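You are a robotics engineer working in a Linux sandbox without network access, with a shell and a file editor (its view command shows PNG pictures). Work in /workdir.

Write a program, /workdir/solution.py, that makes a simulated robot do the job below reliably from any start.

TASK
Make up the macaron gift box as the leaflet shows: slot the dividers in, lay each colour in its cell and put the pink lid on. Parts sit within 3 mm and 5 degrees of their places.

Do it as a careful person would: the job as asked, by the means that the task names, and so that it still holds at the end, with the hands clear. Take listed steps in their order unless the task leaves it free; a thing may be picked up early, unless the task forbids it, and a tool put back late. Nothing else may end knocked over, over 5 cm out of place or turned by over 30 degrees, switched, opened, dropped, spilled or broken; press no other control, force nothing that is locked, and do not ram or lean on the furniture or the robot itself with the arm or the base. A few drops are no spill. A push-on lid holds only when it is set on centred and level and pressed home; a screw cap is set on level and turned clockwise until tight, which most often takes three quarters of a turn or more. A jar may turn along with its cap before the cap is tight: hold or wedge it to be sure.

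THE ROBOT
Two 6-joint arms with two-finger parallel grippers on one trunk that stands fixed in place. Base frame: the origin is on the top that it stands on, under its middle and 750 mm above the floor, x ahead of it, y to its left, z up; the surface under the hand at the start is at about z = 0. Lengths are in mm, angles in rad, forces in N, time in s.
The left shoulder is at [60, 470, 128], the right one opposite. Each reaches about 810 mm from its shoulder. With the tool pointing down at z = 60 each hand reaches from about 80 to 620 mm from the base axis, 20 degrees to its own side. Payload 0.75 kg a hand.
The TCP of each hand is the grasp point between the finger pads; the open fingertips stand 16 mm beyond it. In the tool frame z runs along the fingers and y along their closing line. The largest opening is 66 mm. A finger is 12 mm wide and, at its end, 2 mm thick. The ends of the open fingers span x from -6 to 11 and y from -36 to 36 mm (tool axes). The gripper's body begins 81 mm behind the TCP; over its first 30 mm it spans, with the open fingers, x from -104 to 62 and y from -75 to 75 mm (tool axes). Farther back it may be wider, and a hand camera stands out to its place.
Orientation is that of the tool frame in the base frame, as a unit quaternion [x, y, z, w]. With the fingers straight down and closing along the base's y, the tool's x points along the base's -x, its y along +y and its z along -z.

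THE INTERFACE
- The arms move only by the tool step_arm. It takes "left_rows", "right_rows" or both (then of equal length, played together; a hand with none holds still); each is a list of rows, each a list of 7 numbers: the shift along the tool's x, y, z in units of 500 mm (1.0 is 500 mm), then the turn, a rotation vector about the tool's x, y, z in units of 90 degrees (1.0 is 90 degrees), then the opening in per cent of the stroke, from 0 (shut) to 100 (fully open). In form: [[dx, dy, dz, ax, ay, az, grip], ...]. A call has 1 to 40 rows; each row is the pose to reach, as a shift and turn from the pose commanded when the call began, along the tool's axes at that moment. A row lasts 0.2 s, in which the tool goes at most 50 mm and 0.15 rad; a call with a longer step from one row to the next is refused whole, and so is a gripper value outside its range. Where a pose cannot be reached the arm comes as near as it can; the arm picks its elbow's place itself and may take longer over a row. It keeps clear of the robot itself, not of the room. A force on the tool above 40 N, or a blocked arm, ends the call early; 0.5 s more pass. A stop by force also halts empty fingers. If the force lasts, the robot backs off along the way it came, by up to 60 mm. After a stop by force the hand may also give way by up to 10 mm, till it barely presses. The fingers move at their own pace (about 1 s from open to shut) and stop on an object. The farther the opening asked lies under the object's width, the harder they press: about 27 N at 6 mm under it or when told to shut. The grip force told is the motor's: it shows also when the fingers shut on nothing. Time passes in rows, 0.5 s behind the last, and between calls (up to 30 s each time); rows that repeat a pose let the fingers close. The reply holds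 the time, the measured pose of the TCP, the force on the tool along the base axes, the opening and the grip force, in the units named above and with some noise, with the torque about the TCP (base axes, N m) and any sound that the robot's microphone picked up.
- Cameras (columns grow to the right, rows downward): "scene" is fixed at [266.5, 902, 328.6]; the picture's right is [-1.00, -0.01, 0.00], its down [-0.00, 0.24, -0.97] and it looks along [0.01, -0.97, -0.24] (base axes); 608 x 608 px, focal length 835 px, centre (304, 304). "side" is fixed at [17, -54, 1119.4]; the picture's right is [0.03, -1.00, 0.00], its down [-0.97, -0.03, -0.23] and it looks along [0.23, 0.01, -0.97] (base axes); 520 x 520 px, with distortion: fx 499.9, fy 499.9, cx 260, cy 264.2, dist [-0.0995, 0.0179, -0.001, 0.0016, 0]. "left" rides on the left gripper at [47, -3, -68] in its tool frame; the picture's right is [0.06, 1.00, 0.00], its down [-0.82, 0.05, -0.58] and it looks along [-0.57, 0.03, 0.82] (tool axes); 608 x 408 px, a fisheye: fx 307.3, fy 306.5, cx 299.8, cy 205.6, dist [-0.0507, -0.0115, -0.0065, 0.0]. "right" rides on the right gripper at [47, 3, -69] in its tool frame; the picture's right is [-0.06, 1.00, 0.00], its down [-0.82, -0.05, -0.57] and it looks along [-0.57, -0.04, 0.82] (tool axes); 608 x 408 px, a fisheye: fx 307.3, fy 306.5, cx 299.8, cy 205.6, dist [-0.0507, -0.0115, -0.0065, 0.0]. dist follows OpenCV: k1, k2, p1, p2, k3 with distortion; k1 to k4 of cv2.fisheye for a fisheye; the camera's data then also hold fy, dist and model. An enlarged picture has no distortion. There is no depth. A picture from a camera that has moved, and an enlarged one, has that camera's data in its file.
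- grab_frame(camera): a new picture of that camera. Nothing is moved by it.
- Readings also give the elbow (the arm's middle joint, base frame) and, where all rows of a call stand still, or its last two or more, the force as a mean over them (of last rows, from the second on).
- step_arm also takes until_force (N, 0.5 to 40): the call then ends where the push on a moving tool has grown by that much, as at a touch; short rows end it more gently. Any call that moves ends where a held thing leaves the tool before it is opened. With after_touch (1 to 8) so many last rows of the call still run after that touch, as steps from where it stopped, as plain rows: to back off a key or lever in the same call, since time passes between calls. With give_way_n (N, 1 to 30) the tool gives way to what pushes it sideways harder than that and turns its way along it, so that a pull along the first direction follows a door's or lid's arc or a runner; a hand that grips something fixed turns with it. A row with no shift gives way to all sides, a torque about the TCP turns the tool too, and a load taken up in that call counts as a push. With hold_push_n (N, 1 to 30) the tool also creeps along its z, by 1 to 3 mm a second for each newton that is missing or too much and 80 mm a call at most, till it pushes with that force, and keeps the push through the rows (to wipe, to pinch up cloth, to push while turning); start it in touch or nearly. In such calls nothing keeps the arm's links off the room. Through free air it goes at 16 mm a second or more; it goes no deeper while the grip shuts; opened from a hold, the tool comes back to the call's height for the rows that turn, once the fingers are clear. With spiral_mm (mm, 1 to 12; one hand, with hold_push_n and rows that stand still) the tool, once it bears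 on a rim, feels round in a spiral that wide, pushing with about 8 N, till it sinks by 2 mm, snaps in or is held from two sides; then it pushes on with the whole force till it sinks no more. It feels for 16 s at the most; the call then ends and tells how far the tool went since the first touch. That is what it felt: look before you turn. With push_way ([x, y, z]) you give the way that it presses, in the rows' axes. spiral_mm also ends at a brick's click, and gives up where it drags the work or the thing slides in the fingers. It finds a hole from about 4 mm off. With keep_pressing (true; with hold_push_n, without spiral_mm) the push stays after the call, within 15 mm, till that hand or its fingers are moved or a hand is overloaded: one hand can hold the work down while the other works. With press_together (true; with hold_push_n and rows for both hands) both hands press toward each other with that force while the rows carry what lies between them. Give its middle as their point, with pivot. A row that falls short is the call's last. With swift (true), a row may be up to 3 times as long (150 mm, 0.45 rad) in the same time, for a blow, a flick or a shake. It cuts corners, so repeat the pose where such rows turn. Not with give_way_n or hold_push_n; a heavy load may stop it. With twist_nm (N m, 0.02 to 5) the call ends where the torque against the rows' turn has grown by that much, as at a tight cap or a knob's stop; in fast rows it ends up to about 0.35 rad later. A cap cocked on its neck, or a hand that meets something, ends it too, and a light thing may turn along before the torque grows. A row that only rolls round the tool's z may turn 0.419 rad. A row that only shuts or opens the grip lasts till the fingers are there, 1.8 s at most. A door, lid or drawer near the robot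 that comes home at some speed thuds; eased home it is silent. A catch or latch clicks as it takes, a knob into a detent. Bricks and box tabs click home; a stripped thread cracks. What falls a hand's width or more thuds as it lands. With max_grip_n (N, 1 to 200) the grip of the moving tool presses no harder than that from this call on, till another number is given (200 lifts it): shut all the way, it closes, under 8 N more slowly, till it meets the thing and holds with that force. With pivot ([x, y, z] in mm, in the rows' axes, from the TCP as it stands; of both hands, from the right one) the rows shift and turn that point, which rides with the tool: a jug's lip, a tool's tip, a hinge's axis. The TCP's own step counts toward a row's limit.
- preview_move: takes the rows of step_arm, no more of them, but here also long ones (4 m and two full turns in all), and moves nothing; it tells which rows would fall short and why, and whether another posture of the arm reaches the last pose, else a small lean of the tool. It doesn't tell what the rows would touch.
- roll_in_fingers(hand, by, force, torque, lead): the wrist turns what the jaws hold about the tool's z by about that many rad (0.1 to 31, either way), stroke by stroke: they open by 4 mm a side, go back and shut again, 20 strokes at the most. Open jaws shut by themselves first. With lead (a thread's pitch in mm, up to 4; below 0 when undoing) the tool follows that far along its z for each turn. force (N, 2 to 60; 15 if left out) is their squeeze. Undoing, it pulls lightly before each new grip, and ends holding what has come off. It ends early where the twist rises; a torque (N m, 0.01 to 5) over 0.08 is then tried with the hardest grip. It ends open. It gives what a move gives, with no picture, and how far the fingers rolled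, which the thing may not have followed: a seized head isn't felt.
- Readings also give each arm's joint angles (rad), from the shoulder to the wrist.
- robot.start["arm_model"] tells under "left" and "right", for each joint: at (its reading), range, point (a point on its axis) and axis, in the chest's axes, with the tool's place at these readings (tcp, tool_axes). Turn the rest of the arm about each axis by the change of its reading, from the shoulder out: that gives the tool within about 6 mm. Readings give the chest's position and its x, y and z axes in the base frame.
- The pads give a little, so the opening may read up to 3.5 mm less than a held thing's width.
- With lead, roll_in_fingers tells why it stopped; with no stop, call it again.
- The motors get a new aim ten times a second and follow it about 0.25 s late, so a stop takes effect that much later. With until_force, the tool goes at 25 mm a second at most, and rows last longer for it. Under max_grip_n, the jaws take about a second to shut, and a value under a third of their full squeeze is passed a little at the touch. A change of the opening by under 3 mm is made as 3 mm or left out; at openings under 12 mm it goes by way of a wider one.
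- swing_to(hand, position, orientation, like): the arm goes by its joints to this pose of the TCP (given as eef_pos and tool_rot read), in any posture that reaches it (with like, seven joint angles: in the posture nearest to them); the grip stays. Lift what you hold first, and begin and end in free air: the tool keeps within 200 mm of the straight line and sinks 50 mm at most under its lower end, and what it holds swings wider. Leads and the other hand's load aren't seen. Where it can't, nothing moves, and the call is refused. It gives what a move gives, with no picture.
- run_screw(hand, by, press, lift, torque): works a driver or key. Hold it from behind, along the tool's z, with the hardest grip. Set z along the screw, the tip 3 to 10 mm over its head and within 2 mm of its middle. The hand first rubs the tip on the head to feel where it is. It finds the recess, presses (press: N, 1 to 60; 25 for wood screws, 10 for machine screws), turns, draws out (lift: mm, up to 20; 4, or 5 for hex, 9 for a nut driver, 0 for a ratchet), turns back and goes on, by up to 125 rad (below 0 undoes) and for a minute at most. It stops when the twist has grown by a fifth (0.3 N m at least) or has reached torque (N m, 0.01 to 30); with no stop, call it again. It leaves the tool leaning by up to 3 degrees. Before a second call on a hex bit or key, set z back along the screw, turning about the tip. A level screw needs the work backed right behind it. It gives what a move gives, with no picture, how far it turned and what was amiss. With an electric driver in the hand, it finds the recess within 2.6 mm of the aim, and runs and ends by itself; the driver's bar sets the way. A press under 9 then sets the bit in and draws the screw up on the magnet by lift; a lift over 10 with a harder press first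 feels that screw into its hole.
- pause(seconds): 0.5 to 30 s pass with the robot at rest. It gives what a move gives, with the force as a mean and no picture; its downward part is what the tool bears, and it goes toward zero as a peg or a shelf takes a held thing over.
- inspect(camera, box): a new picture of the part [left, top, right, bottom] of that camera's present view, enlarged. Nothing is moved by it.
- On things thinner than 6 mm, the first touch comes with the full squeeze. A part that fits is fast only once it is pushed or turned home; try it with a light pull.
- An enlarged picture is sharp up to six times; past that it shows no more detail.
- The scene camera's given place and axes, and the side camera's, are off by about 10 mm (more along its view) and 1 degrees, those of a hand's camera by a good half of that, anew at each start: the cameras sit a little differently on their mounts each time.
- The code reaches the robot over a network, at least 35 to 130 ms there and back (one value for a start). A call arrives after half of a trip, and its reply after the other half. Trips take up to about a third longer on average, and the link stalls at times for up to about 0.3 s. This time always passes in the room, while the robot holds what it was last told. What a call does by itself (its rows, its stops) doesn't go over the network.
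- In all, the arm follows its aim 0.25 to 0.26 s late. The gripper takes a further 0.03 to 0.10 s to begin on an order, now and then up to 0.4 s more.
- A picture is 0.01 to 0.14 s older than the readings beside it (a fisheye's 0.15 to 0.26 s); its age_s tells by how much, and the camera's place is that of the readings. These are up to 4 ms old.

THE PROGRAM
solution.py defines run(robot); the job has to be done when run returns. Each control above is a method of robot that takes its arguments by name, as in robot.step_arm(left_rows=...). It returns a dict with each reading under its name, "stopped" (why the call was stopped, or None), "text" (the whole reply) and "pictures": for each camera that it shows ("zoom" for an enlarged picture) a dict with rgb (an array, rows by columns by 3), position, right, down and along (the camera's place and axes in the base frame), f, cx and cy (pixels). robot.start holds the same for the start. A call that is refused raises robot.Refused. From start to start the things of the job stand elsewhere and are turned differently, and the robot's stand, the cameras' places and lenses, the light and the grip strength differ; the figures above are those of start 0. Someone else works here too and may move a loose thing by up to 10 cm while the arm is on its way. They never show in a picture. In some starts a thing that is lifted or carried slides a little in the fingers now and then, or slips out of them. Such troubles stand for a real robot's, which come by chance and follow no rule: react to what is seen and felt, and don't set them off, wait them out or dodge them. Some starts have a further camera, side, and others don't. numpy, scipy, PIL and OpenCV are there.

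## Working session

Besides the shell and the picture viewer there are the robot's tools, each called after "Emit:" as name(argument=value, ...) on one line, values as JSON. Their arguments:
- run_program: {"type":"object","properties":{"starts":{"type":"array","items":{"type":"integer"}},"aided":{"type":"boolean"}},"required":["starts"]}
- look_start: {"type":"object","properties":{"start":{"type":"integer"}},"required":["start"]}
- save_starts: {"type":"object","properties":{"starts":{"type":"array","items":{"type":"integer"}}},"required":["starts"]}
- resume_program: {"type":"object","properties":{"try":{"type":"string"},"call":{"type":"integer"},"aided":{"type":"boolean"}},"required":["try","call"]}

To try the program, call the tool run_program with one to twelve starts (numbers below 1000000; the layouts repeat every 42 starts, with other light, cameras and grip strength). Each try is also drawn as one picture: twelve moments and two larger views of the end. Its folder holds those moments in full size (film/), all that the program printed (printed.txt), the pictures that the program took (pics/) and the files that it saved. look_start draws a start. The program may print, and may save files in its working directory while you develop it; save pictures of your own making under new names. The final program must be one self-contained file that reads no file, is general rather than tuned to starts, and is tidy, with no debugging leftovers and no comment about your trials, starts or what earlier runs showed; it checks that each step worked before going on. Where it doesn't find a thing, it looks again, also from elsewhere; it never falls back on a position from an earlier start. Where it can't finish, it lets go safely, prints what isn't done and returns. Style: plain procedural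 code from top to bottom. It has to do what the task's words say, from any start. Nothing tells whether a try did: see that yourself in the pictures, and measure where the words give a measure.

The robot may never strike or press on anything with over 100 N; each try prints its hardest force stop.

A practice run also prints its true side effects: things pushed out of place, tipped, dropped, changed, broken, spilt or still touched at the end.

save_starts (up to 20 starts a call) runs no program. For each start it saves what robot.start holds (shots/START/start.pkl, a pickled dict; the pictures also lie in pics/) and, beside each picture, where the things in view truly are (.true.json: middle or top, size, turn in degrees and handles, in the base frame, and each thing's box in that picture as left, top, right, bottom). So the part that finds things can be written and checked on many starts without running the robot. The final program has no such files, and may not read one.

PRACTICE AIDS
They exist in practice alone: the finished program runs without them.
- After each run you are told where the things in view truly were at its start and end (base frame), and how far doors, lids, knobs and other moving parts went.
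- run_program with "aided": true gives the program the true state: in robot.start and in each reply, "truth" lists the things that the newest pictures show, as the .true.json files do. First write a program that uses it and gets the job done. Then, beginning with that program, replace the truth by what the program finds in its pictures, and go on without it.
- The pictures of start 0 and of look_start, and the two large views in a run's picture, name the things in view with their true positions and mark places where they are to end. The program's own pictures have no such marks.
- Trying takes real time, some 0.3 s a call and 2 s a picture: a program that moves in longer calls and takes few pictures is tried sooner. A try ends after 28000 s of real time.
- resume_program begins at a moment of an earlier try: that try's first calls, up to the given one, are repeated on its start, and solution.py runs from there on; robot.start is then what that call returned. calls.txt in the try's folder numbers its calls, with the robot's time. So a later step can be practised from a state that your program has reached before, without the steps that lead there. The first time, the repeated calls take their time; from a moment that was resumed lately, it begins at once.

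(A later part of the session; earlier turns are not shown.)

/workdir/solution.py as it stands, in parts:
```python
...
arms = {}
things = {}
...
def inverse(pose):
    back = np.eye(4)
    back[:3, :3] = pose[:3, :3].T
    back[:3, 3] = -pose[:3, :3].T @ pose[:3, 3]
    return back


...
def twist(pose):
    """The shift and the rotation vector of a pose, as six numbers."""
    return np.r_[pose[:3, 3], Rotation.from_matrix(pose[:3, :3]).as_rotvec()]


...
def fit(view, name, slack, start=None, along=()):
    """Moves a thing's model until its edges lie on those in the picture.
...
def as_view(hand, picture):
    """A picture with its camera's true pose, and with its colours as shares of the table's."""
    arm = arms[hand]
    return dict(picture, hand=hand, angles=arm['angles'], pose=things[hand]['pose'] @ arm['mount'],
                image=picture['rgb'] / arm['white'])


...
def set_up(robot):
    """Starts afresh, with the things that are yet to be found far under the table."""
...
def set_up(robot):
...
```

Emit:
run_program(starts=[133,79,77,72,88,93])

```text
start 133: the program ran to its end; ended at 1146 s after 623 calls; force stops 0; side effects: none; picture: runs/046_start133/film.png
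truly, at the start (base frame, mm): gift box middle [208.0, -128.0, 13.0], turned -16.0 degrees; long divider middle [322.0, -335.0, 20.0], turned -70.0 degrees; short divider middle [232.0, -369.0, 20.0], turned -70.0 degrees; short divider middle [262.0, -358.0, 20.0], turned -70.0 degrees; short divider middle [292.0, -347.0, 20.0], turned -70.0 degrees; red macaron middle [396.0, 158.0, 17.0], turned -81.0 degrees; orange macaron middle [479.0, 97.0, 17.0], turned -44.0 degrees; blue macaron middle [313.0, 220.0, 17.0], turned -7.0 degrees; beige macaron middle [335.0, 75.0, 17.0], turned 30.0 degrees; blue macaron middle [407.0, 86.0, 17.0], turned -70.0 degrees; beige macaron middle [385.0, 230.0, 17.0], turned -33.0 degrees; red macaron middle [468.0, 169.0, 17.0], turned 4.0 degrees; orange macaron middle [324.0, 147.0, 17.0], turned 41.0 degrees; gift box lid middle [537.0, -359.0, 26.0], turned 142.0 degrees; square tray middle [396.0, 158.0, 6.0], turned -81.0 degrees; divider rack middle [277.0, -352.0, 8.0], turned -70.0 degrees
truly, at the end (base frame, mm): gift box middle [194.0, 4.0, 13.0], turned -49.0 degrees; long divider middle [194.0, 4.0, 16.0], turned -49.0 degrees; short divider middle [161.0, 41.0, 16.0], turned 41.0 degrees; short divider middle [227.0, -34.0, 16.0], turned 41.0 degrees; short divider middle [194.0, 4.0, 16.0], turned 42.0 degrees; red macaron middle [126.0, 44.0, 17.0], turned -148.0 degrees; orange macaron middle [263.0, -35.0, 17.0], turned 98.0 degrees; blue macaron middle [162.0, 77.0, 17.0], turned -7.0 degrees; beige macaron middle [335.0, 75.0, 17.0], turned 30.0 degrees; blue macaron middle [403.0, 87.0, 17.0], turned -70.0 degrees; beige macaron middle [195.0, 39.0, 17.0], turned -72.0 degrees; red macaron middle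 [229.0, 2.0, 17.0], turned 67.0 degrees; orange macaron middle [225.0, 79.0, 15.0], turned 90.0 degrees; gift box lid middle [537.0, -359.0, 26.0], turned 142.0 degrees; divider rack middle [278.0, -352.0, 8.0], turned -70.0 degrees; black macaron middle [457.0, 241.0, 17.0], turned -81.0 degrees
Trouble: the blue macaron 1 slipped out of the fingers.
Trouble: the beige macaron 1 slipped out of the fingers.
Trouble: the red macaron 1 slipped out of the fingers.
Trouble: the orange macaron 1 slipped out of the fingers.
Trouble: the red macaron 2 slipped out of the fingers.
Trouble: the orange macaron 2 is no longer where it was.
Trouble: the orange macaron 2 slipped out of the fingers.
Trouble: the orange macaron 2 did not go into its cell.
Trouble: the orange macaron 2 did not go into its cell.
Trouble: the orange macaron 2 did not go into its cell.
Trouble: the orange macaron 2 did not go into its cell.
Trouble: the orange macaron 2 did not go into its cell.
Not done: the orange macaron 2.

start 79: the program ran to its end; ended at 1569 s after 864 calls; force stops 0; side effects: none; picture: runs/046_start79/film.png
truly, at the start (base frame, mm): gift box middle [284.0, -92.0, 13.0], turned -7.0 degrees; long divider middle [319.0, -336.0, 20.0], turned -82.0 degrees; short divider middle [224.0, -349.0, 20.0], turned -82.0 degrees; short divider middle [256.0, -345.0, 20.0], turned -82.0 degrees; short divider middle [287.0, -341.0, 20.0], turned -82.0 degrees; red macaron middle [253.0, 171.0, 17.0], turned -118.0 degrees; orange macaron middle [283.0, 72.0, 17.0], turned -81.0 degrees; blue macaron middle [223.0, 270.0, 17.0], turned -44.0 degrees; beige macaron middle [154.0, 141.0, 17.0], turned -7.0 degrees; blue macaron middle [219.0, 107.0,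 17.0], turned -107.0 degrees; beige macaron middle [287.0, 236.0, 17.0], turned -70.0 degrees; red macaron middle [318.0, 137.0, 17.0], turned -33.0 degrees; orange macaron middle [188.0, 205.0, 17.0], turned 4.0 degrees; gift box lid middle [515.0, -387.0, 26.0], turned 100.0 degrees; black macaron middle [352.0, 202.0, 17.0], turned -118.0 degrees; square tray middle [253.0, 171.0, 6.0], turned -118.0 degrees
truly, at the end (base frame, mm): gift box middle [214.0, -19.0, 13.0], turned -17.0 degrees; long divider middle [367.0, 36.0, 19.0], turned -43.0 degrees; short divider middle [330.0, 70.0, 22.0], turned -133.0 degrees; short divider middle [404.0, 2.0, 15.0], turned -134.0 degrees; short divider middle [367.0, 36.0, 18.0], turned -133.0 degrees; red macaron middle [135.0, -21.0, 17.0], turned -87.0 degrees; orange macaron middle [292.0, -17.0, 17.0], turned -84.0 degrees; blue macaron middle [230.0, -50.0, 17.0], turned -67.0 degrees; beige macaron middle [278.0, -66.0, 17.0], turned 9.0 degrees; blue macaron middle [151.0, 26.0, 17.0], turned -46.0 degrees; beige macaron middle [199.0, 14.0, 17.0], turned -60.0 degrees; red macaron middle [246.0, -3.0, 17.0], turned -85.0 degrees; orange macaron middle [183.0, -34.0, 17.0], turned 12.0 degrees; gift box lid middle [214.0, -20.0, 32.0], turned 163.0 degrees; divider rack middle [272.0, -343.0, 8.0], turned -82.0 degrees; black macaron middle [352.0, 203.0, 17.0], turned -118.0 degrees
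Trouble: the blue macaron 1 slipped out of the fingers.
Trouble: the beige macaron 1 slipped out of the fingers.
Trouble: the red macaron 1 slipped out of the fingers.
Trouble: the red macaron 1 is no longer where it was.
Trouble: the fingers did not get down to the red macaron 1.
Trouble: the fingers did not get down to the red macaron 1.
Trouble: the red macaron 2 slipped out of the fingers.
Trouble: the orange macaron 2 slipped out of the fingers.
Trouble: the blue macaron 2 slipped out of the fingers.
Trouble: the beige macaron 2 slipped out of the fingers.
Trouble: the lid does not sit on the box.
The gift box is made up.

start 77: the program ran to its end; ended at 1206 s after 718 calls; force stops 0; side effects: none; picture: runs/046_start77/film.png
truly, at the start (base frame, mm): gift box middle [311.0, -38.0, 13.0], turned 172.0 degrees; long divider middle [230.0, -296.0, 20.0], turned -96.0 degrees; short divider middle [134.0, -286.0, 20.0], turned -96.0 degrees; short divider middle [166.0, -290.0, 20.0], turned -96.0 degrees; short divider middle [198.0, -293.0, 20.0], turned -96.0 degrees; red macaron middle [312.0, 266.0, 17.0], turned -93.0 degrees; orange macaron middle [381.0, 189.0, 17.0], turned -56.0 degrees; blue macaron middle [244.0, 343.0, 17.0], turned -19.0 degrees; beige macaron middle [235.0, 198.0, 17.0], turned 18.0 degrees; blue macaron middle [308.0, 193.0, 17.0], turned -82.0 degrees; beige macaron middle [317.0, 339.0, 17.0], turned -45.0 degrees; red macaron middle [385.0, 262.0, 17.0], turned -8.0 degrees; orange macaron middle [239.0, 271.0, 17.0], turned 29.0 degrees; gift box lid middle [407.0, -413.0, 26.0], turned -64.0 degrees; square tray middle [312.0, 266.0, 6.0], turned -93.0 degrees; black macaron middle [389.0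, 335.0, 17.0], turned -93.0 degrees
truly, at the end (base frame, mm): gift box middle [212.0, 12.0, 13.0], turned -178.0 degrees; long divider middle [212.0, 12.0, 16.0], turned 2.0 degrees; short divider middle [162.0, 11.0, 16.0], turned -88.0 degrees; short divider middle [262.0, 13.0, 16.0], turned -88.0 degrees; short divider middle [212.0, 12.0, 16.0], turned -88.0 degrees; red macaron middle [236.0, 38.0, 17.0], turned -43.0 degrees; orange macaron middle [285.0, 40.0, 17.0], turned -6.0 degrees; blue macaron middle [137.0, 35.0, 17.0], turned 18.0 degrees; beige macaron middle [289.0, -11.0, 17.0], turned -30.0 degrees; blue macaron middle [239.0, -13.0, 17.0], turned -107.0 degrees; beige macaron middle [186.0, 35.0, 17.0], turned -101.0 degrees; red macaron middle [138.0, -15.0, 17.0], turned 114.0 degrees; orange macaron middle [189.0, -13.0, 17.0], turned -21.0 degrees; gift box lid middle [212.0, 11.0, 32.0], turned 2.0 degrees; black macaron middle [389.0, 335.0, 17.0], turned -93.0 degrees; square tray middle [312.0, 266.0, 6.0], turned -93.0 degrees
Trouble: the blue macaron 1 slipped out of the fingers.
Trouble: the beige macaron 1 slipped out of the fingers.
Trouble: the red macaron 1 slipped out of the fingers.
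Trouble: the orange macaron 1 slipped out of the fingers.
Trouble: the red macaron 2 slipped out of the fingers.
Trouble: the orange macaron 2 slipped out of the fingers.
Trouble: the orange macaron 2 slipped out of the fingers.
Trouble: the blue macaron 2 slipped out of the fingers.
Trouble: the beige macaron 2 slipped out of the fingers.
The gift box is made up.

start 72: the program ran to its end; ended at 1028 s after 625 calls; force stops 0; side effects: none; picture: runs/046_start72/film.png
truly, at the start (base frame, mm): gift box middle [252.0, -70.0, 13.0], turned -179.0 degrees; long divider middle [178.0, -258.0, 20.0], turned -111.0 degrees; short divider middle [88.0, -224.0, 20.0], turned -111.0 degrees; short divider middle [118.0, -235.0, 20.0], turned -111.0 degrees; short divider middle [148.0, -247.0, 20.0], turned -111.0 degrees; red macaron middle [300.0, 216.0, 17.0], turned -101.0 degrees; orange macaron middle [358.0, 130.0, 17.0], turned -64.0 degrees; blue macaron middle [242.0, 301.0, 17.0], turned -27.0 degrees; beige macaron middle [215.0, 157.0, 17.0], turned 10.0 degrees; blue macaron middle [287.0, 144.0, 17.0], turned -90.0 degrees; beige macaron middle [314.0, 287.0, 17.0], turned -53.0 degrees; red macaron middle [372.0, 202.0, 17.0], turned -16.0 degrees; orange macaron middle [228.0, 229.0, 17.0], turned 21.0 degrees; gift box lid middle [332.0, -263.0, 26.0], turned -110.0 degrees; black macaron middle [385.0, 274.0, 17.0], turned -101.0 degrees; square tray middle [300.0, 216.0, 6.0], turned -101.0 degrees
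truly, at the end (base frame, mm): gift box middle [227.0, -8.0, 13.0], turned 179.0 degrees; long divider middle [227.0, -8.0, 16.0], turned -1.0 degrees; short divider middle [177.0, -7.0, 16.0], turned -91.0 degrees; short divider middle [277.0, -8.0, 16.0], turned -91.0 degrees; short divider middle [227.0, -8.0, 16.0], turned -91.0 degrees; red macaron middle [252.0, 17.0, 17.0], turned -113.0 degrees; orange macaron middle [303.0, 17.0, 17.0], turned -79.0 degrees; blue macaron middle [252.0, -33.0, 17.0], turned -52.0 degrees; beige macaron middle [203.0, 19.0, 17.0], turned -5.0 degrees; blue macaron middle [152.0, 19.0, 17.0], turned -74.0 degrees; beige macaron middle [302.0, -34.0, 17.0], turned -90.0 degrees; red macaron middle [152.0, -32.0, 17.0], turned 38.0 degrees; orange macaron middle [202.0, -32.0, 17.0], turned 7.0 degrees; gift box lid middle [228.0, -8.0, 32.0], turned -1.0 degrees; black macaron middle [385.0, 274.0, 17.0], turned -101.0 degrees; square tray middle [300.0, 216.0, 6.0], turned -101.0 degrees
Trouble: the blue macaron 1 slipped out of the fingers.
Trouble: the red macaron 1 slipped out of the fingers.
Trouble: the red macaron 2 slipped out of the fingers.
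Trouble: the orange macaron 2 slipped out of the fingers.
Trouble: the blue macaron 2 slipped out of the fingers.
Trouble: the beige macaron 2 slipped out of the fingers.
Trouble: the lid is no longer where it was.
The gift box is made up.

start 88: the program ran to its end; ended at 973 s after 503 calls; force stops 0; side effects: none; picture: runs/046_start88/film.png
truly, at the start (base frame, mm): gift box middle [266.0, -76.0, 13.0], turned 4.0 degrees; long divider middle [195.0, -304.0, 20.0], turned -123.0 degrees; short divider middle [114.0, -252.0, 20.0], turned -123.0 degrees; short divider middle [141.0, -269.0, 20.0], turned -123.0 degrees; short divider middle [168.0, -287.0, 20.0], turned -123.0 degrees; red macaron middle [188.0, 229.0, 17.0], turned -95.0 degrees; orange macaron middle [254.0, 150.0, 17.0], turned -58.0 degrees; blue macaron middle [122.0, 309.0, 17.0], turned -21.0 degrees; beige macaron middle [109.0, 163.0, 17.0], turned 16.0 degrees; blue macaron middle [181.0, 157.0, 17.0], turned -84.0 degrees; beige macaron middle [195.0, 302.0, 17.0], turned -47.0 degrees; red macaron middle [261.0, 222.0, 17.0], turned -10.0 degrees; orange macaron middle [116.0, 236.0, 17.0], turned 27.0 degrees; gift box lid middle [433.0, -368.0, 26.0], turned -108.0 degrees; black macaron middle [268.0, 295.0, 17.0], turned -95.0 degrees; square tray middle [188.0, 229.0, 6.0], turned -95.0 degrees
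truly, at the end (base frame, mm): gift box middle [214.0, -7.0, 13.0], turned 0.0 degrees; long divider middle [214.0, -6.0, 16.0], turned 0.0 degrees; short divider middle [164.0, -7.0, 16.0], turned -90.0 degrees; short divider middle [264.0, -6.0, 16.0], turned -90.0 degrees; short divider middle [214.0, -6.0, 16.0], turned -90.0 degrees; red macaron middle [240.0, 19.0, 17.0], turned -112.0 degrees; orange macaron middle [290.0, 18.0, 17.0], turned -58.0 degrees; blue macaron middle [122.0, 309.0, 17.0], turned -21.0 degrees; beige macaron middle [189.0, 19.0, 17.0], turned 17.0 degrees; blue macaron middle [137.0, 17.0, 17.0], turned 18.0 degrees; beige macaron middle [195.0, 302.0, 17.0], turned -47.0 degrees; red macaron middle [198.0, 64.0, 21.0], turned -23.0 degrees; orange macaron middle [116.0, 236.0, 17.0], turned 27.0 degrees; gift box lid middle [433.0, -368.0, 26.0], turned -108.0 degrees; black macaron middle [268.0, 295.0, 17.0], turned -95.0 degrees; divider rack middle [154.0, -278.0, 8.0], turned -123.0 degrees
Trouble: the blue macaron 1 slipped out of the fingers.
Trouble: the blue macaron 1 is no longer where it was.
Trouble: the beige macaron 1 slipped out of the fingers.
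Trouble: the red macaron 1 slipped out of the fingers.
Trouble: the orange macaron 1 slipped out of the fingers.
Trouble: the red macaron 2 slipped out of the fingers.
Trouble: the red macaron 2 is no longer where it was.
Trouble: the red macaron 2 is no longer where it was.
Trouble: the red macaron 2 is no longer where it was.
Trouble: the red macaron 2 is no longer where it was.
Trouble: the red macaron 2 is no longer where it was.
Trouble: the red macaron 2 is no longer where it was.
Not done: the red macaron 2.

start 93: the program ran to its end; ended at 1052 s after 624 calls; force stops 0; side effects: none; picture: runs/046_start93/film.png
truly, at the start (base frame, mm): gift box middle [168.0, -48.0, 13.0], turned 94.0 degrees; long divider middle [243.0, -294.0, 20.0], turned -109.0 degrees; short divider middle [152.0, -263.0, 20.0], turned -109.0 degrees; short divider middle [182.0, -273.0, 20.0], turned -109.0 degrees; short divider middle [213.0, -283.0, 20.0], turned -109.0 degrees; red macaron middle [254.0, 247.0, 17.0], turned -73.0 degrees; orange macaron middle [345.0, 199.0, 17.0], turned -36.0 degrees; blue macaron middle [162.0, 295.0, 17.0], turned 1.0 degrees; beige macaron middle [206.0, 156.0, 17.0], turned 38.0 degrees; blue macaron middle [276.0, 177.0, 17.0], turned -62.0 degrees; beige macaron middle [232.0, 317.0, 17.0], turned -25.0 degrees; red macaron middle [324.0, 269.0, 17.0], turned 12.0 degrees; orange macaron middle [184.0, 225.0, 17.0], turned 49.0 degrees; gift box lid middle [408.0, -180.0, 26.0], turned -95.0 degrees; square tray middle [254.0, 247.0, 6.0], turned -73.0 degrees; black macaron middle [302.0, 339.0, 17.0], turned -73.0 degrees
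truly, at the end (base frame, mm): gift box middle [211.0, -2.0, 13.0], turned -180.0 degrees; long divider middle [211.0, -2.0, 16.0], turned 0.0 degrees; short divider middle [162.0, -2.0, 16.0], turned -89.0 degrees; short divider middle [262.0, -1.0, 16.0], turned -90.0 degrees; short divider middle [211.0, -2.0, 16.0], turned -90.0 degrees; red macaron middle [236.0, 22.0, 17.0], turned -90.0 degrees; orange macaron middle [286.0, 24.0, 17.0], turned -44.0 degrees; blue macaron middle [236.0, -26.0, 17.0], turned 66.0 degrees; beige macaron middle [186.0, 24.0, 17.0], turned 23.0 degrees; blue macaron middle [136.0, 23.0, 17.0], turned -14.0 degrees; beige macaron middle [287.0, -27.0, 17.0], turned -49.0 degrees; red macaron middle [137.0, -27.0, 17.0], turned 0.0 degrees; orange macaron middle [187.0, -28.0, 17.0], turned -108.0 degrees; gift box lid middle [212.0, -2.0, 32.0], turned 1.0 degrees; black macaron middle [302.0, 339.0, 17.0], turned -73.0 degrees; square tray middle [254.0, 247.0, 6.0], turned -73.0 degrees
Trouble: the blue macaron 1 slipped out of the fingers.
Trouble: the red macaron 1 slipped out of the fingers.
Trouble: the red macaron 1 is no longer where it was.
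Trouble: the orange macaron 1 slipped out of the fingers.
Trouble: the red macaron 2 slipped out of the fingers.
Trouble: the orange macaron 2 slipped out of the fingers.
Trouble: the blue macaron 2 slipped out of the fingers.
Trouble: the beige macaron 2 slipped out of the fingers.
The gift box is made up.
```

```bash
cd /workdir && grep -n "orange macaron 2" runs/046_start133/notes.txt | sed -n 2,3p; awk '/TROUBLE the orange macaron 2 is no longer/{f=1} f' runs/046_start133/notes.txt | cut -c1-150 | head -60
```

```text
207:[420] lean orange macaron 2 0.0 458.0
208:[422] recognise orange macaron 2 1.0 [341.2  175.77   5.99] [13.2  31.77  1.99]
[422] TROUBLE the orange macaron 2 is no longer where it was 
[429] recognise orange macaron 2 1.0 [340.02 175.2    6.12] [-1.18 -0.57  0.13]
[429] lean orange macaron 2 0.0 459.0
[431] recognise orange macaron 2 1.0 [340.8  176.29   6.86] [0.78 1.09 0.74]
[433] recognise orange macaron 2 1.0 [341.2  176.35   7.01] [0.4  0.07 0.15]
[437] take orange macaron 2 40.0 [-0.48  0.21 -0.01]
[438] PRACTICE DROP orange macaron 2
[439] cut short left the held thing left the tool 
[439] TROUBLE the orange macaron 2 slipped out of the fingers 
[447] recognise orange macaron 2 0.86 [235.95  82.27   4.38] [ 42.38  33.61 -39.17]
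[447] lean orange macaron 2 0.0 459.0
[449] recognise orange macaron 2 0.7 [237.52  83.19   7.55] [1.57 0.93 3.17]
[451] recognise orange macaron 2 0.71 [238.13  83.85   9.06] [0.61 0.66 1.52]
[456] take orange macaron 2 40.0 [-1.14 -0.09  0.13]
[461] refine left box 0.97 [-0.18  0.16 -0.23 -0.06 -0.02  0.05]
[461] refine left orange macaron 2 0.76 [-0.43 -0.52  0.21 -0.   -0.    0.  ]
[462] carry [-0.25  0.47  1.22 -0.07 -0.04  0.05] 40.0
[469] refine left box 0.92 [ 0.98  0.3   0.62  0.05 -0.03  0.06]
[469] refine left orange macaron 2 0.74 [ 0.4   0.44  6.18 -0.   -0.    0.  ]
[469] release [0.01 1.12 7.74]
[476] refine left box 0.91 [-0.24 -0.01 -0.02  0.17  0.04  0.01]
[476] refine left orange macaron 2 0.77 [ 0.48  0.    4.35  0.   -0.   -0.  ]
[476] release [1.13 0.71 8.48]
[483] refine left box 0.92 [ 0.82 -0.65 -0.15 -0.01  0.02 -0.04]
[483] refine left orange macaron 2 0.66 [-0.13  0.09  1.56  0.    0.    0.  ]
[483] release [1.07 0.23 9.35]
[483] TROUBLE the orange macaron 2 did not go into its cell 
[491] refine left box 0.95 [ 0.01  0.24 -0.15  0.01  0.06  0.12]
[491] refine left orange macaron 2 0.75 [ 0.59  0.1  -1.3  -0.   -0.    0.  ]
[492] carry [ 0.65  0.45 -1.41  0.1   0.14 -0.01] 39.4
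[499] refine left box 0.92 [ 1.07 -0.28 -0.18 -0.02  0.1   0.14]
[499] refine left orange macaron 2 0.67 [-0.48 -0.02  1.82  0.    0.    0.  ]
[499] release [0.71 0.52 9.31]
[506] refine left box 0.92 [ 2.59 -1.73  0.09  0.07  0.01  0.03]
[506] refine left orange macaron 2 0.67 [0.03 0.05 0.11 0.   0.   0.  ]
[506] release [0.91 0.43 9.36]
[513] refine left box 0.92 [ 2.76 -1.35  0.19  0.01 -0.02  0.14]
[513] refine left orange macaron 2 0.67 [0.03 0.03 0.07 0.   0.   0.  ]
[513] release [0.97 0.5  9.29]
[513] TROUBLE the orange macaron 2 did not go into its cell 
[522] refine left box 0.94 [-0.37  0.15 -0.38 -0.1   0.05 -0.09]
[522] refine left orange macaron 2 0.67 [ 0.57  0.12 -1.51 -0.   -0.   -0.  ]
[523] carry [ 1.59  0.75 -3.26  0.58  0.02  0.03] 39.4
[530] refine left box 0.93 [ 0.8  -0.03  0.15  0.04  0.13  0.11]
[530] refine left orange macaron 2 0.67 [-0.53 -0.13  1.49  0.    0.    0.  ]
[530] release [0.45 0.76 9.21]
[537] refine left box 0.91 [ 0.94 -0.28 -0.11  0.07  0.01  0.05]
[537] refine left orange macaron 2 0.65 [ 0.01 -0.05  0.14  0.    0.    0.  ]
[537] release [0.77 0.68 9.22]
[544] refine left box 0.92 [ 2.   -1.65  0.24 -0.06 -0.06  0.2 ]
[544] refine left orange macaron 2 0.67 [ 0.02 -0.03  0.1   0.    0.    0.  ]
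[544] release [0.95 0.6  9.26]
[544] TROUBLE the orange macaron 2 did not go into its cell 
[553] refine left box 0.93 [ 0.01  0.3  -0.    0.04  0.    0.03]
[553] refine left orange macaron 2 0.63 [ 0.64  0.21 -1.68 -0.   -0.    0.  ]
[554] carry [ 1.73  0.75 -4.2   0.19  0.1   0.15] 39.4
[561] refine left box 0.92 [ 1.65 -0.34 -0.09  0.14 -0.02  0.24]
[561] refine left orange macaron 2 0.67 [-0.6  -0.17  1.55  0.   -0.    0.  ]
[561] release [0.79 0.58 9.11]
[568] refine left box 0.91 [ 2.14 -1.67  0.15  0.09  0.09  0.08]
```

```bash
cd /workdir && awk '/PRACTICE DROP red macaron 1/{f=1} f' runs/046_start79/notes.txt | cut -c1-150 | head -64; echo ======; awk '/PRACTICE DROP red macaron 2/{f=1} f' runs/046_start88/notes.txt | cut -c1-150 | head -40
```

```text
[332] PRACTICE DROP red macaron 1
[333] cut short left the held thing left the tool 
[333] TROUBLE the red macaron 1 slipped out of the fingers 
[340] recognise red macaron 1 0.43 [220.25 -39.51   3.88] [ -9.37  -8.91 -41.99]
[340] fallen 1 red macaron 1 0.98 [223.38 -38.57  26.27] [ 0.29 -0.76  0.59] 154.0
[346] fallen 3 red macaron 1 0.93 [223.88 -40.06  24.29] [-0.01 -1.    0.02] 159.0
[352] plan 1.9634954084936207 40.34084484252384 5.65685424949238
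[354] refine left red macaron 1 0.89 [ 0.97 -0.02 -1.07 -1.65 -0.12 -0.  ]
[356] refine left red macaron 1 0.71 [ 0.44 -1.09  0.1  -1.02 -0.55 -0.01]
[361] take red macaron 1 29.8 [-0.08 -1.73 -1.13]
[362] tip over red macaron 1 [385.08  24.86  35.34] [-0.21  0.5  -0.84]
[371] recognise red macaron 1 0.4 [395.23  37.57   3.89] [ -6.11   4.18 -32.45]
[371] fallen 1 red macaron 1 0.58 [398.67  39.09  20.  ] [-0.24  0.61  0.75] 142.0
[387] recognise red macaron 1 0.26 [402.98  40.33   3.94] [ 2.98  0.33 -0.06]
[387] fallen 1 red macaron 1 0.74 [397.45  38.4   20.36] [0.02 1.   0.02] 140.0
[387] lean red macaron 1 0.0 528.0
[389] recognise red macaron 1 0.56 [597.4  138.65  14.16] [208.36 110.16  -5.89]
[389] fallen 1 red macaron 1 0.89 [398.11  37.32  20.49] [ 0.05 -1.   -0.05] 140.0
[389] TROUBLE the red macaron 1 is no longer where it was 
[393] MOVED box [13.95 26.86  0.99] 0.97
[395] recognise red macaron 1 0.53 [397.2   38.24   2.67] [ -9.33  -8.97 -18.43]
[395] fallen 1 red macaron 1 0.94 [396.2   38.33  20.38] [-0.    1.   -0.03] 139.0
[401] fallen 3 red macaron 1 0.76 [397.2   38.18  20.42] [-0.07  1.   -0.04] 139.0
[407] plan -3.141592653589793 46.29703359528031 1.959434878635765e-15
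[409] refine left red macaron 1 0.93 [ 0.11 -0.95 -1.03 -0.85  1.    0.04]
[411] refine left red macaron 1 0.96 [-0.52  0.04 -0.15 -0.08 -0.2  -0.01]
[412] TROUBLE the fingers did not get down to the red macaron 1 
[420] recognise red macaron 1 0.44 [399.22  44.55  13.2 ] [11.06 17.33 -6.89]
[420] fallen 1 red macaron 1 0.95 [396.13  38.52  20.4 ] [ 0.    1.   -0.03] 141.0
[426] fallen 3 red macaron 1 0.76 [397.26  38.07  20.43] [ 0.02  1.   -0.03] 139.0
[432] plan 0.39269908169872414 48.815384351837736 5.65685424949238
[434] refine left red macaron 1 0.61 [ 0.23 -0.78 -0.97 -0.6   0.3   0.05]
[436] refine left red macaron 1 0.55 [ 0.43 -0.28 -0.2  -1.15  0.33 -0.08]
[437] TROUBLE the fingers did not get down to the red macaron 1 
[445] recognise red macaron 1 0.46 [397.53  40.2    3.2 ] [ 10.06  12.44 -16.66]
[445] fallen 1 red macaron 1 0.94 [396.24  39.62  22.53] [-0.06 -0.73  0.68] 136.0
[451] fallen 3 red macaron 1 0.75 [397.34  38.1   20.37] [-0.02  1.   -0.03] 140.0
[457] plan -1.9634954084936207 40.35556506436609 5.65685424949238
[459] refine left red macaron 1 0.91 [-0.42 -2.21 -0.4  -0.7  -0.47 -0.11]
[461] refine left red macaron 1 0.79 [-0.01  1.01 -0.52  0.01 -0.09 -0.01]
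[466] take red macaron 1 32.0 [-0.25 -0.42 -0.36]
[467] tip over red macaron 1 [ 186.14 -146.83   36.27] [-0.19 -0.46 -0.87]
[477] recognise red macaron 1 1.0 [ 195.01 -135.93    1.16] [ 21.5   22.6  -31.18]
[477] lean red macaron 1 0.3 510.0
[480] recognise red macaron 1 1.0 [ 194.5  -136.98    0.51] [-0.51 -1.05 -0.65]
[482] recognise red macaron 1 0.99 [ 194.85 -137.02    0.69] [ 0.35 -0.04  0.18]
[490] take red macaron 1 39.7 [0.37 0.03 1.16]
[496] refine left box 0.91 [ 0.01 -0.35 -0.56 -0.13  0.07 -0.1 ]
[496] refine left red macaron 1 0.97 [ 0.5  -0.11 -0.1  -0.   -0.   -0.  ]
[497] carry [-0.28 -0.38 -0.45 -0.14  0.21 -0.1 ] 39.7
[499] refine left box 0.95 [ 0.1  -0.32  0.4   0.05  0.01  0.09]
[499] refine left red macaron 1 0.92 [ 0.05 -0.06 -0.03 -0.    0.    0.  ]
[499] release [-0.2   0.64  0.82]
[504] refine left box 0.92 [-4.23  3.24 -0.42 -0.18 -0.02 -1.37]
[504] refine left red macaron 1 0.83 [-0.65  2.13  0.17 -0.    0.    0.  ]
[504] lies (25, 25) [ 1.96 -1.05  0.17]
[504] lean orange macaron 1 0.0 539.0
[506] recognise orange macaron 1 1.0 [279.12  72.39   4.42] [ 3.12 -3.61  0.42]
[508] recognise orange macaron 1 0.97 [279.    72.12   4.6 ] [-0.12 -0.28  0.18]
[517] take orange macaron 1 39.4 [ 0.21 -1.05 -0.15]
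[522] refine left box 0.96 [-0.24  0.14 -0.13 -0.01 -0.03  0.03]
[522] refine left orange macaron 1 0.99 [ 0.07 -0.14 -3.03 -0.    0.   -0.  ]
[523] carry [ 0.04 -0.02  0.66  0.11  0.12 -0.13] 39.4
[526] refine left box 0.97 [ 0.04 -0.42 -0.54 -0.02 -0.04 -0.04]
======
[439] PRACTICE DROP red macaron 2
[440] cut short left the held thing left the tool 
[440] TROUBLE the red macaron 2 slipped out of the fingers 
[448] recognise red macaron 2 0.97 [200.14  62.34   5.07] [ 20.75  13.74 -37.81]
[448] lean red macaron 2 0.0 509.0
[450] recognise red macaron 2 0.7 [200.73  62.91   6.78] [0.59 0.56 1.71]
[450] fallen 1 red macaron 2 1.01 [200.51  63.67  21.55] [ 0.01 -0.81  0.59] 1.0
[450] TROUBLE the red macaron 2 is no longer where it was 
[457] recognise red macaron 2 0.98 [200.75  65.54  11.08] [-0.1  12.35 -2.78]
[457] lean red macaron 2 0.0 510.0
[459] recognise red macaron 2 0.6 [200.77  63.43   9.18] [ 0.02 -2.11 -1.9 ]
[459] fallen 1 red macaron 2 1.01 [200.81  63.03  21.54] [ 0.03 -0.78  0.63] 0.0
[459] TROUBLE the red macaron 2 is no longer where it was 
[466] recognise red macaron 2 0.85 [200.63  65.11  12.26] [-0.41 12.2  -1.13]
[466] lean red macaron 2 0.0 509.0
[468] recognise red macaron 2 0.66 [200.47  64.27  10.15] [-0.16 -0.84 -2.11]
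[468] fallen 1 red macaron 2 1.01 [200.6   63.13  21.32] [ 0.03 -0.7   0.71] 0.0
[468] TROUBLE the red macaron 2 is no longer where it was 
[475] recognise red macaron 2 0.89 [200.48  64.81  10.21] [-0.42 10.78 -1.83]
[475] lean red macaron 2 0.0 510.0
[477] recognise red macaron 2 0.68 [200.48  64.08  10.24] [-0.   -0.73  0.03]
[477] fallen 1 red macaron 2 1.01 [200.68  63.01  21.57] [ 0.02 -0.7   0.71] 0.0
[477] TROUBLE the red macaron 2 is no longer where it was 
[484] recognise red macaron 2 0.97 [200.72  64.99  10.63] [-0.21 11.12 -1.69]
[484] lean red macaron 2 0.0 510.0
[486] recognise red macaron 2 0.62 [200.99  62.79   7.18] [ 0.27 -2.2  -3.45]
[486] fallen 1 red macaron 2 1.01 [200.85  63.13  21.39] [ 0.04 -0.69  0.72] -0.0
[486] TROUBLE the red macaron 2 is no longer where it was 
[493] recognise red macaron 2 0.97 [200.61  64.55   9.68] [-0.56 10.37 -2.29]
[493] lean red macaron 2 0.0 510.0
[495] recognise red macaron 2 0.67 [200.67  62.94   7.34] [ 0.05 -1.61 -2.34]
[495] fallen 1 red macaron 2 1.01 [200.73  63.39  21.51] [-0.01 -0.71  0.7 ] 3.0
[495] TROUBLE the red macaron 2 is no longer where it was 
[498] cpu 223
```

```bash
cd /workdir && cat tmp/r2.py tmp/r1.py | head -50; cat > tmp/w6.py <<'EOF'
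import sys; sys.path.insert(0,'/workdir/tmp'); from r3 import *
import solution as S, re, os
for run in sys.argv[1:]:
    L=log(run)
    class R: start=L['start']
    S.set_up(R); S.arms.update(L['arms'])
    ks=[i+1 for i,(n,k,r,T) in enumerate(L['calls']) if n=='grab_frame' and k['camera']=='left' and all(T[m][1]=='box' for m in S.MACARONS) and T['left'][0][2,3]>80]
    print(run,len(ks))
    for k in ks[-8:][::2]:
        sn=L['snaps'][k]
        for n,t in sn['things'].items(): S.things[n].update(t)
        S.arms.update(sn['arms'])
        v=S.as_view('left',L['calls'][k-1][2]['pictures']['left'])
        out=[]
        for name in S.SEATS:
            p,sh=S.fit(v,name,(1,1,2,.01,.02,.01)); d=S.twist(S.inverse(S.things[name]['pose'])@p); out.append('%.2f z%.1f'%(sh,d[2]))
        print('  ',k,out)
EOF
python3 tmp/w6.py 046_start79 046_start77 046_start72 046_start93 036_start84 036_start85 036_start86 036_start87
```

```text
import sys; sys.path.insert(0,'/workdir/dev'); from show import *
def restore(S,L):
    class R: start=L['start']
    S.set_up(R); S.arms.update(L['arms']); return S
def view_at(S,L,k):
    n,a,r,th=L['calls'][k-1]; hand=a['camera']; p=list(r['pictures'].values())[0]
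    for j in range(k,0,-1):
        if 'left_eef_pos' in L['calls'][j-1][2]: S.note_readings(L['calls'][j-1][2]); break
    return S.as_view(hand,p)
if __name__=='__main__':
  for run in ('011*0','011*1','011*5','011*7'):
    L=log(run); S=restore(load(),L)
    S.place('rack',L['things']['rack'][0])
    for k in sorted({f[0] for f in L['fits'] if f[1]=='rack' and f[5]>.4}):
        v=view_at(S,L,k); p,s=S.fit(v,'rack',S.UNSURE); S.place('rack',p); print(run,k,round(s,2),p[:3,3],np.degrees(S.twist(p)[3:]),end=' | ')
        print('flip %.2f'%S.fit(v,'rack',S.UNSURE,p@S.upright((0,0,0),np.pi))[1])
        for n in S.family('rack')[1:]:
            q,s=S.fit(v,n,(3,1.5,.5,.06,.005,.02)); t=S.twist(S.inverse(S.things[n]['pose'])@q); print('     ',n,round(s,2),t[:3],np.degrees(t[3:]))
import sys; sys.path.insert(0,'/workdir/dev'); from show import *
ims=[]
for run in ('011*0','011*1','011*5','011*7'):
    L=log(run); best={}
    for f in L['fits']:
        if f[1]=='rack' and f[5]>best.get(f[0],(0,)*6)[5] and f[5]>.4: best[f[0]]=f
    for k,f in best.items():
        p=pic(L,k); im=draw(p,*f[1:],scale=3); c=f[2]['pixels'].mean(0)*3
        x0=int(np.clip(c[0]-360,0,im.shape[1]-720)); y0=int(np.clip(c[1]-300,0,im.shape[0]-600))
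        im=im[y0:y0+600,x0:x0+720]; im=np.clip((im/255.)**.7*255,0,255).astype(np.uint8); cv2.putText(im,'%s %d %.2f'%(run,k,f[5]),(4,20),0,.7,(0,255,255),2); ims.append(im)
sheet(ims[:6],3,size=660)
046_start79 14
   745 ['0.00 z0.0', '0.00 z0.0', '0.11 z0.8', '0.00 z0.0']
   760 ['0.00 z0.0', '0.00 z0.0', '0.00 z0.0', '0.00 z0.0']
   764 ['0.00 z0.0', '0.00 z0.0', '0.26 z-0.1', '0.00 z0.0']
   768 ['0.00 z0.0', '0.00 z0.0', '0.00 z0.0', '0.00 z0.0']
046_start77 11
   627 ['0.76 z0.2', '0.87 z0.1', '0.81 z-0.5', '0.56 z0.1']
   652 ['0.77 z-0.3', '0.56 z0.1', '0.83 z-0.1', '0.00 z-0.0']
   669 ['0.97 z-0.0', '0.59 z0.2', '0.36 z0.9', '0.71 z0.1']
   673 ['0.93 z-0.4', '0.99 z0.0', '0.69 z-0.1', '0.48 z0.0']
046_start72 12
   529 ['0.83 z-0.2', '0.48 z0.1', '0.86 z0.1', '0.00 z-0.0']
   533 ['0.85 z1.4', '0.68 z-0.4', '0.47 z-0.1', '0.89 z-0.0']
   569 ['0.91 z0.2', '0.69 z-0.5', '0.65 z-0.4', '0.95 z0.1']
   573 ['0.76 z0.4', '0.56 z0.2', '0.92 z0.4', '0.65 z1.3']
046_start93 9
   563 ['0.83 z0.9', '0.55 z0.7', '0.16 z-0.0', '0.72 z-0.2']
   567 ['0.71 z0.7', '0.85 z-0.3', '0.70 z-0.8', '0.52 z0.3']
   571 ['0.92 z0.5', '0.64 z0.2', '0.36 z2.1', '0.82 z-0.9']
   575 ['0.90 z0.6', '0.96 z0.3', '0.78 z-0.3', '0.44 z-0.2']
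036_start84 9
   413 ['0.77 z0.8', '0.62 z0.6', '0.00 z0.0', '0.67 z-0.1']
   417 ['0.72 z0.4', '0.78 z-0.0', '0.66 z-0.2', '0.56 z0.0']
   421 ['0.97 z0.1', '0.55 z0.6', '0.28 z0.0', '0.79 z-0.6']
   425 ['0.90 z-0.0', '0.98 z-0.0', '0.67 z-0.3', '0.56 z0.2']
036_start85 9
   411 ['0.67 z0.5', '0.65 z0.7', '0.40 z-0.2', '0.74 z0.1']
   415 ['0.70 z0.6', '0.84 z-0.3', '0.74 z-0.4', '0.35 z-0.1']
   419 ['0.91 z0.0', '0.63 z-0.1', '0.40 z0.3', '0.81 z-0.6']
   423 ['0.66 z0.1', '0.96 z-0.1', '0.63 z-0.2', '0.64 z-0.4']
036_start86 9
   402 ['0.91 z0.3', '0.55 z0.0', '0.36 z0.2', '0.68 z-0.2']
   406 ['0.93 z1.8', '0.84 z0.1', '0.54 z-0.1', '0.56 z0.6']
   410 ['0.92 z-0.3', '0.59 z0.8', '0.20 z0.5', '0.68 z-0.1']
   414 ['0.86 z0.1', '0.92 z0.1', '0.57 z-0.2', '0.40 z-0.0']
036_start87 9
   411 ['0.97 z0.3', '0.65 z-0.3', '0.40 z0.3', '0.79 z-0.4']
   415 ['0.96 z0.3', '0.87 z0.7', '0.71 z-0.4', '0.60 z0.2']
   419 ['0.97 z2.0', '0.57 z0.4', '0.32 z1.7', '0.79 z-0.6']
   423 ['0.90 z2.0', '0.95 z-0.2', '0.71 z-0.3', '0.32 z-0.2']
```

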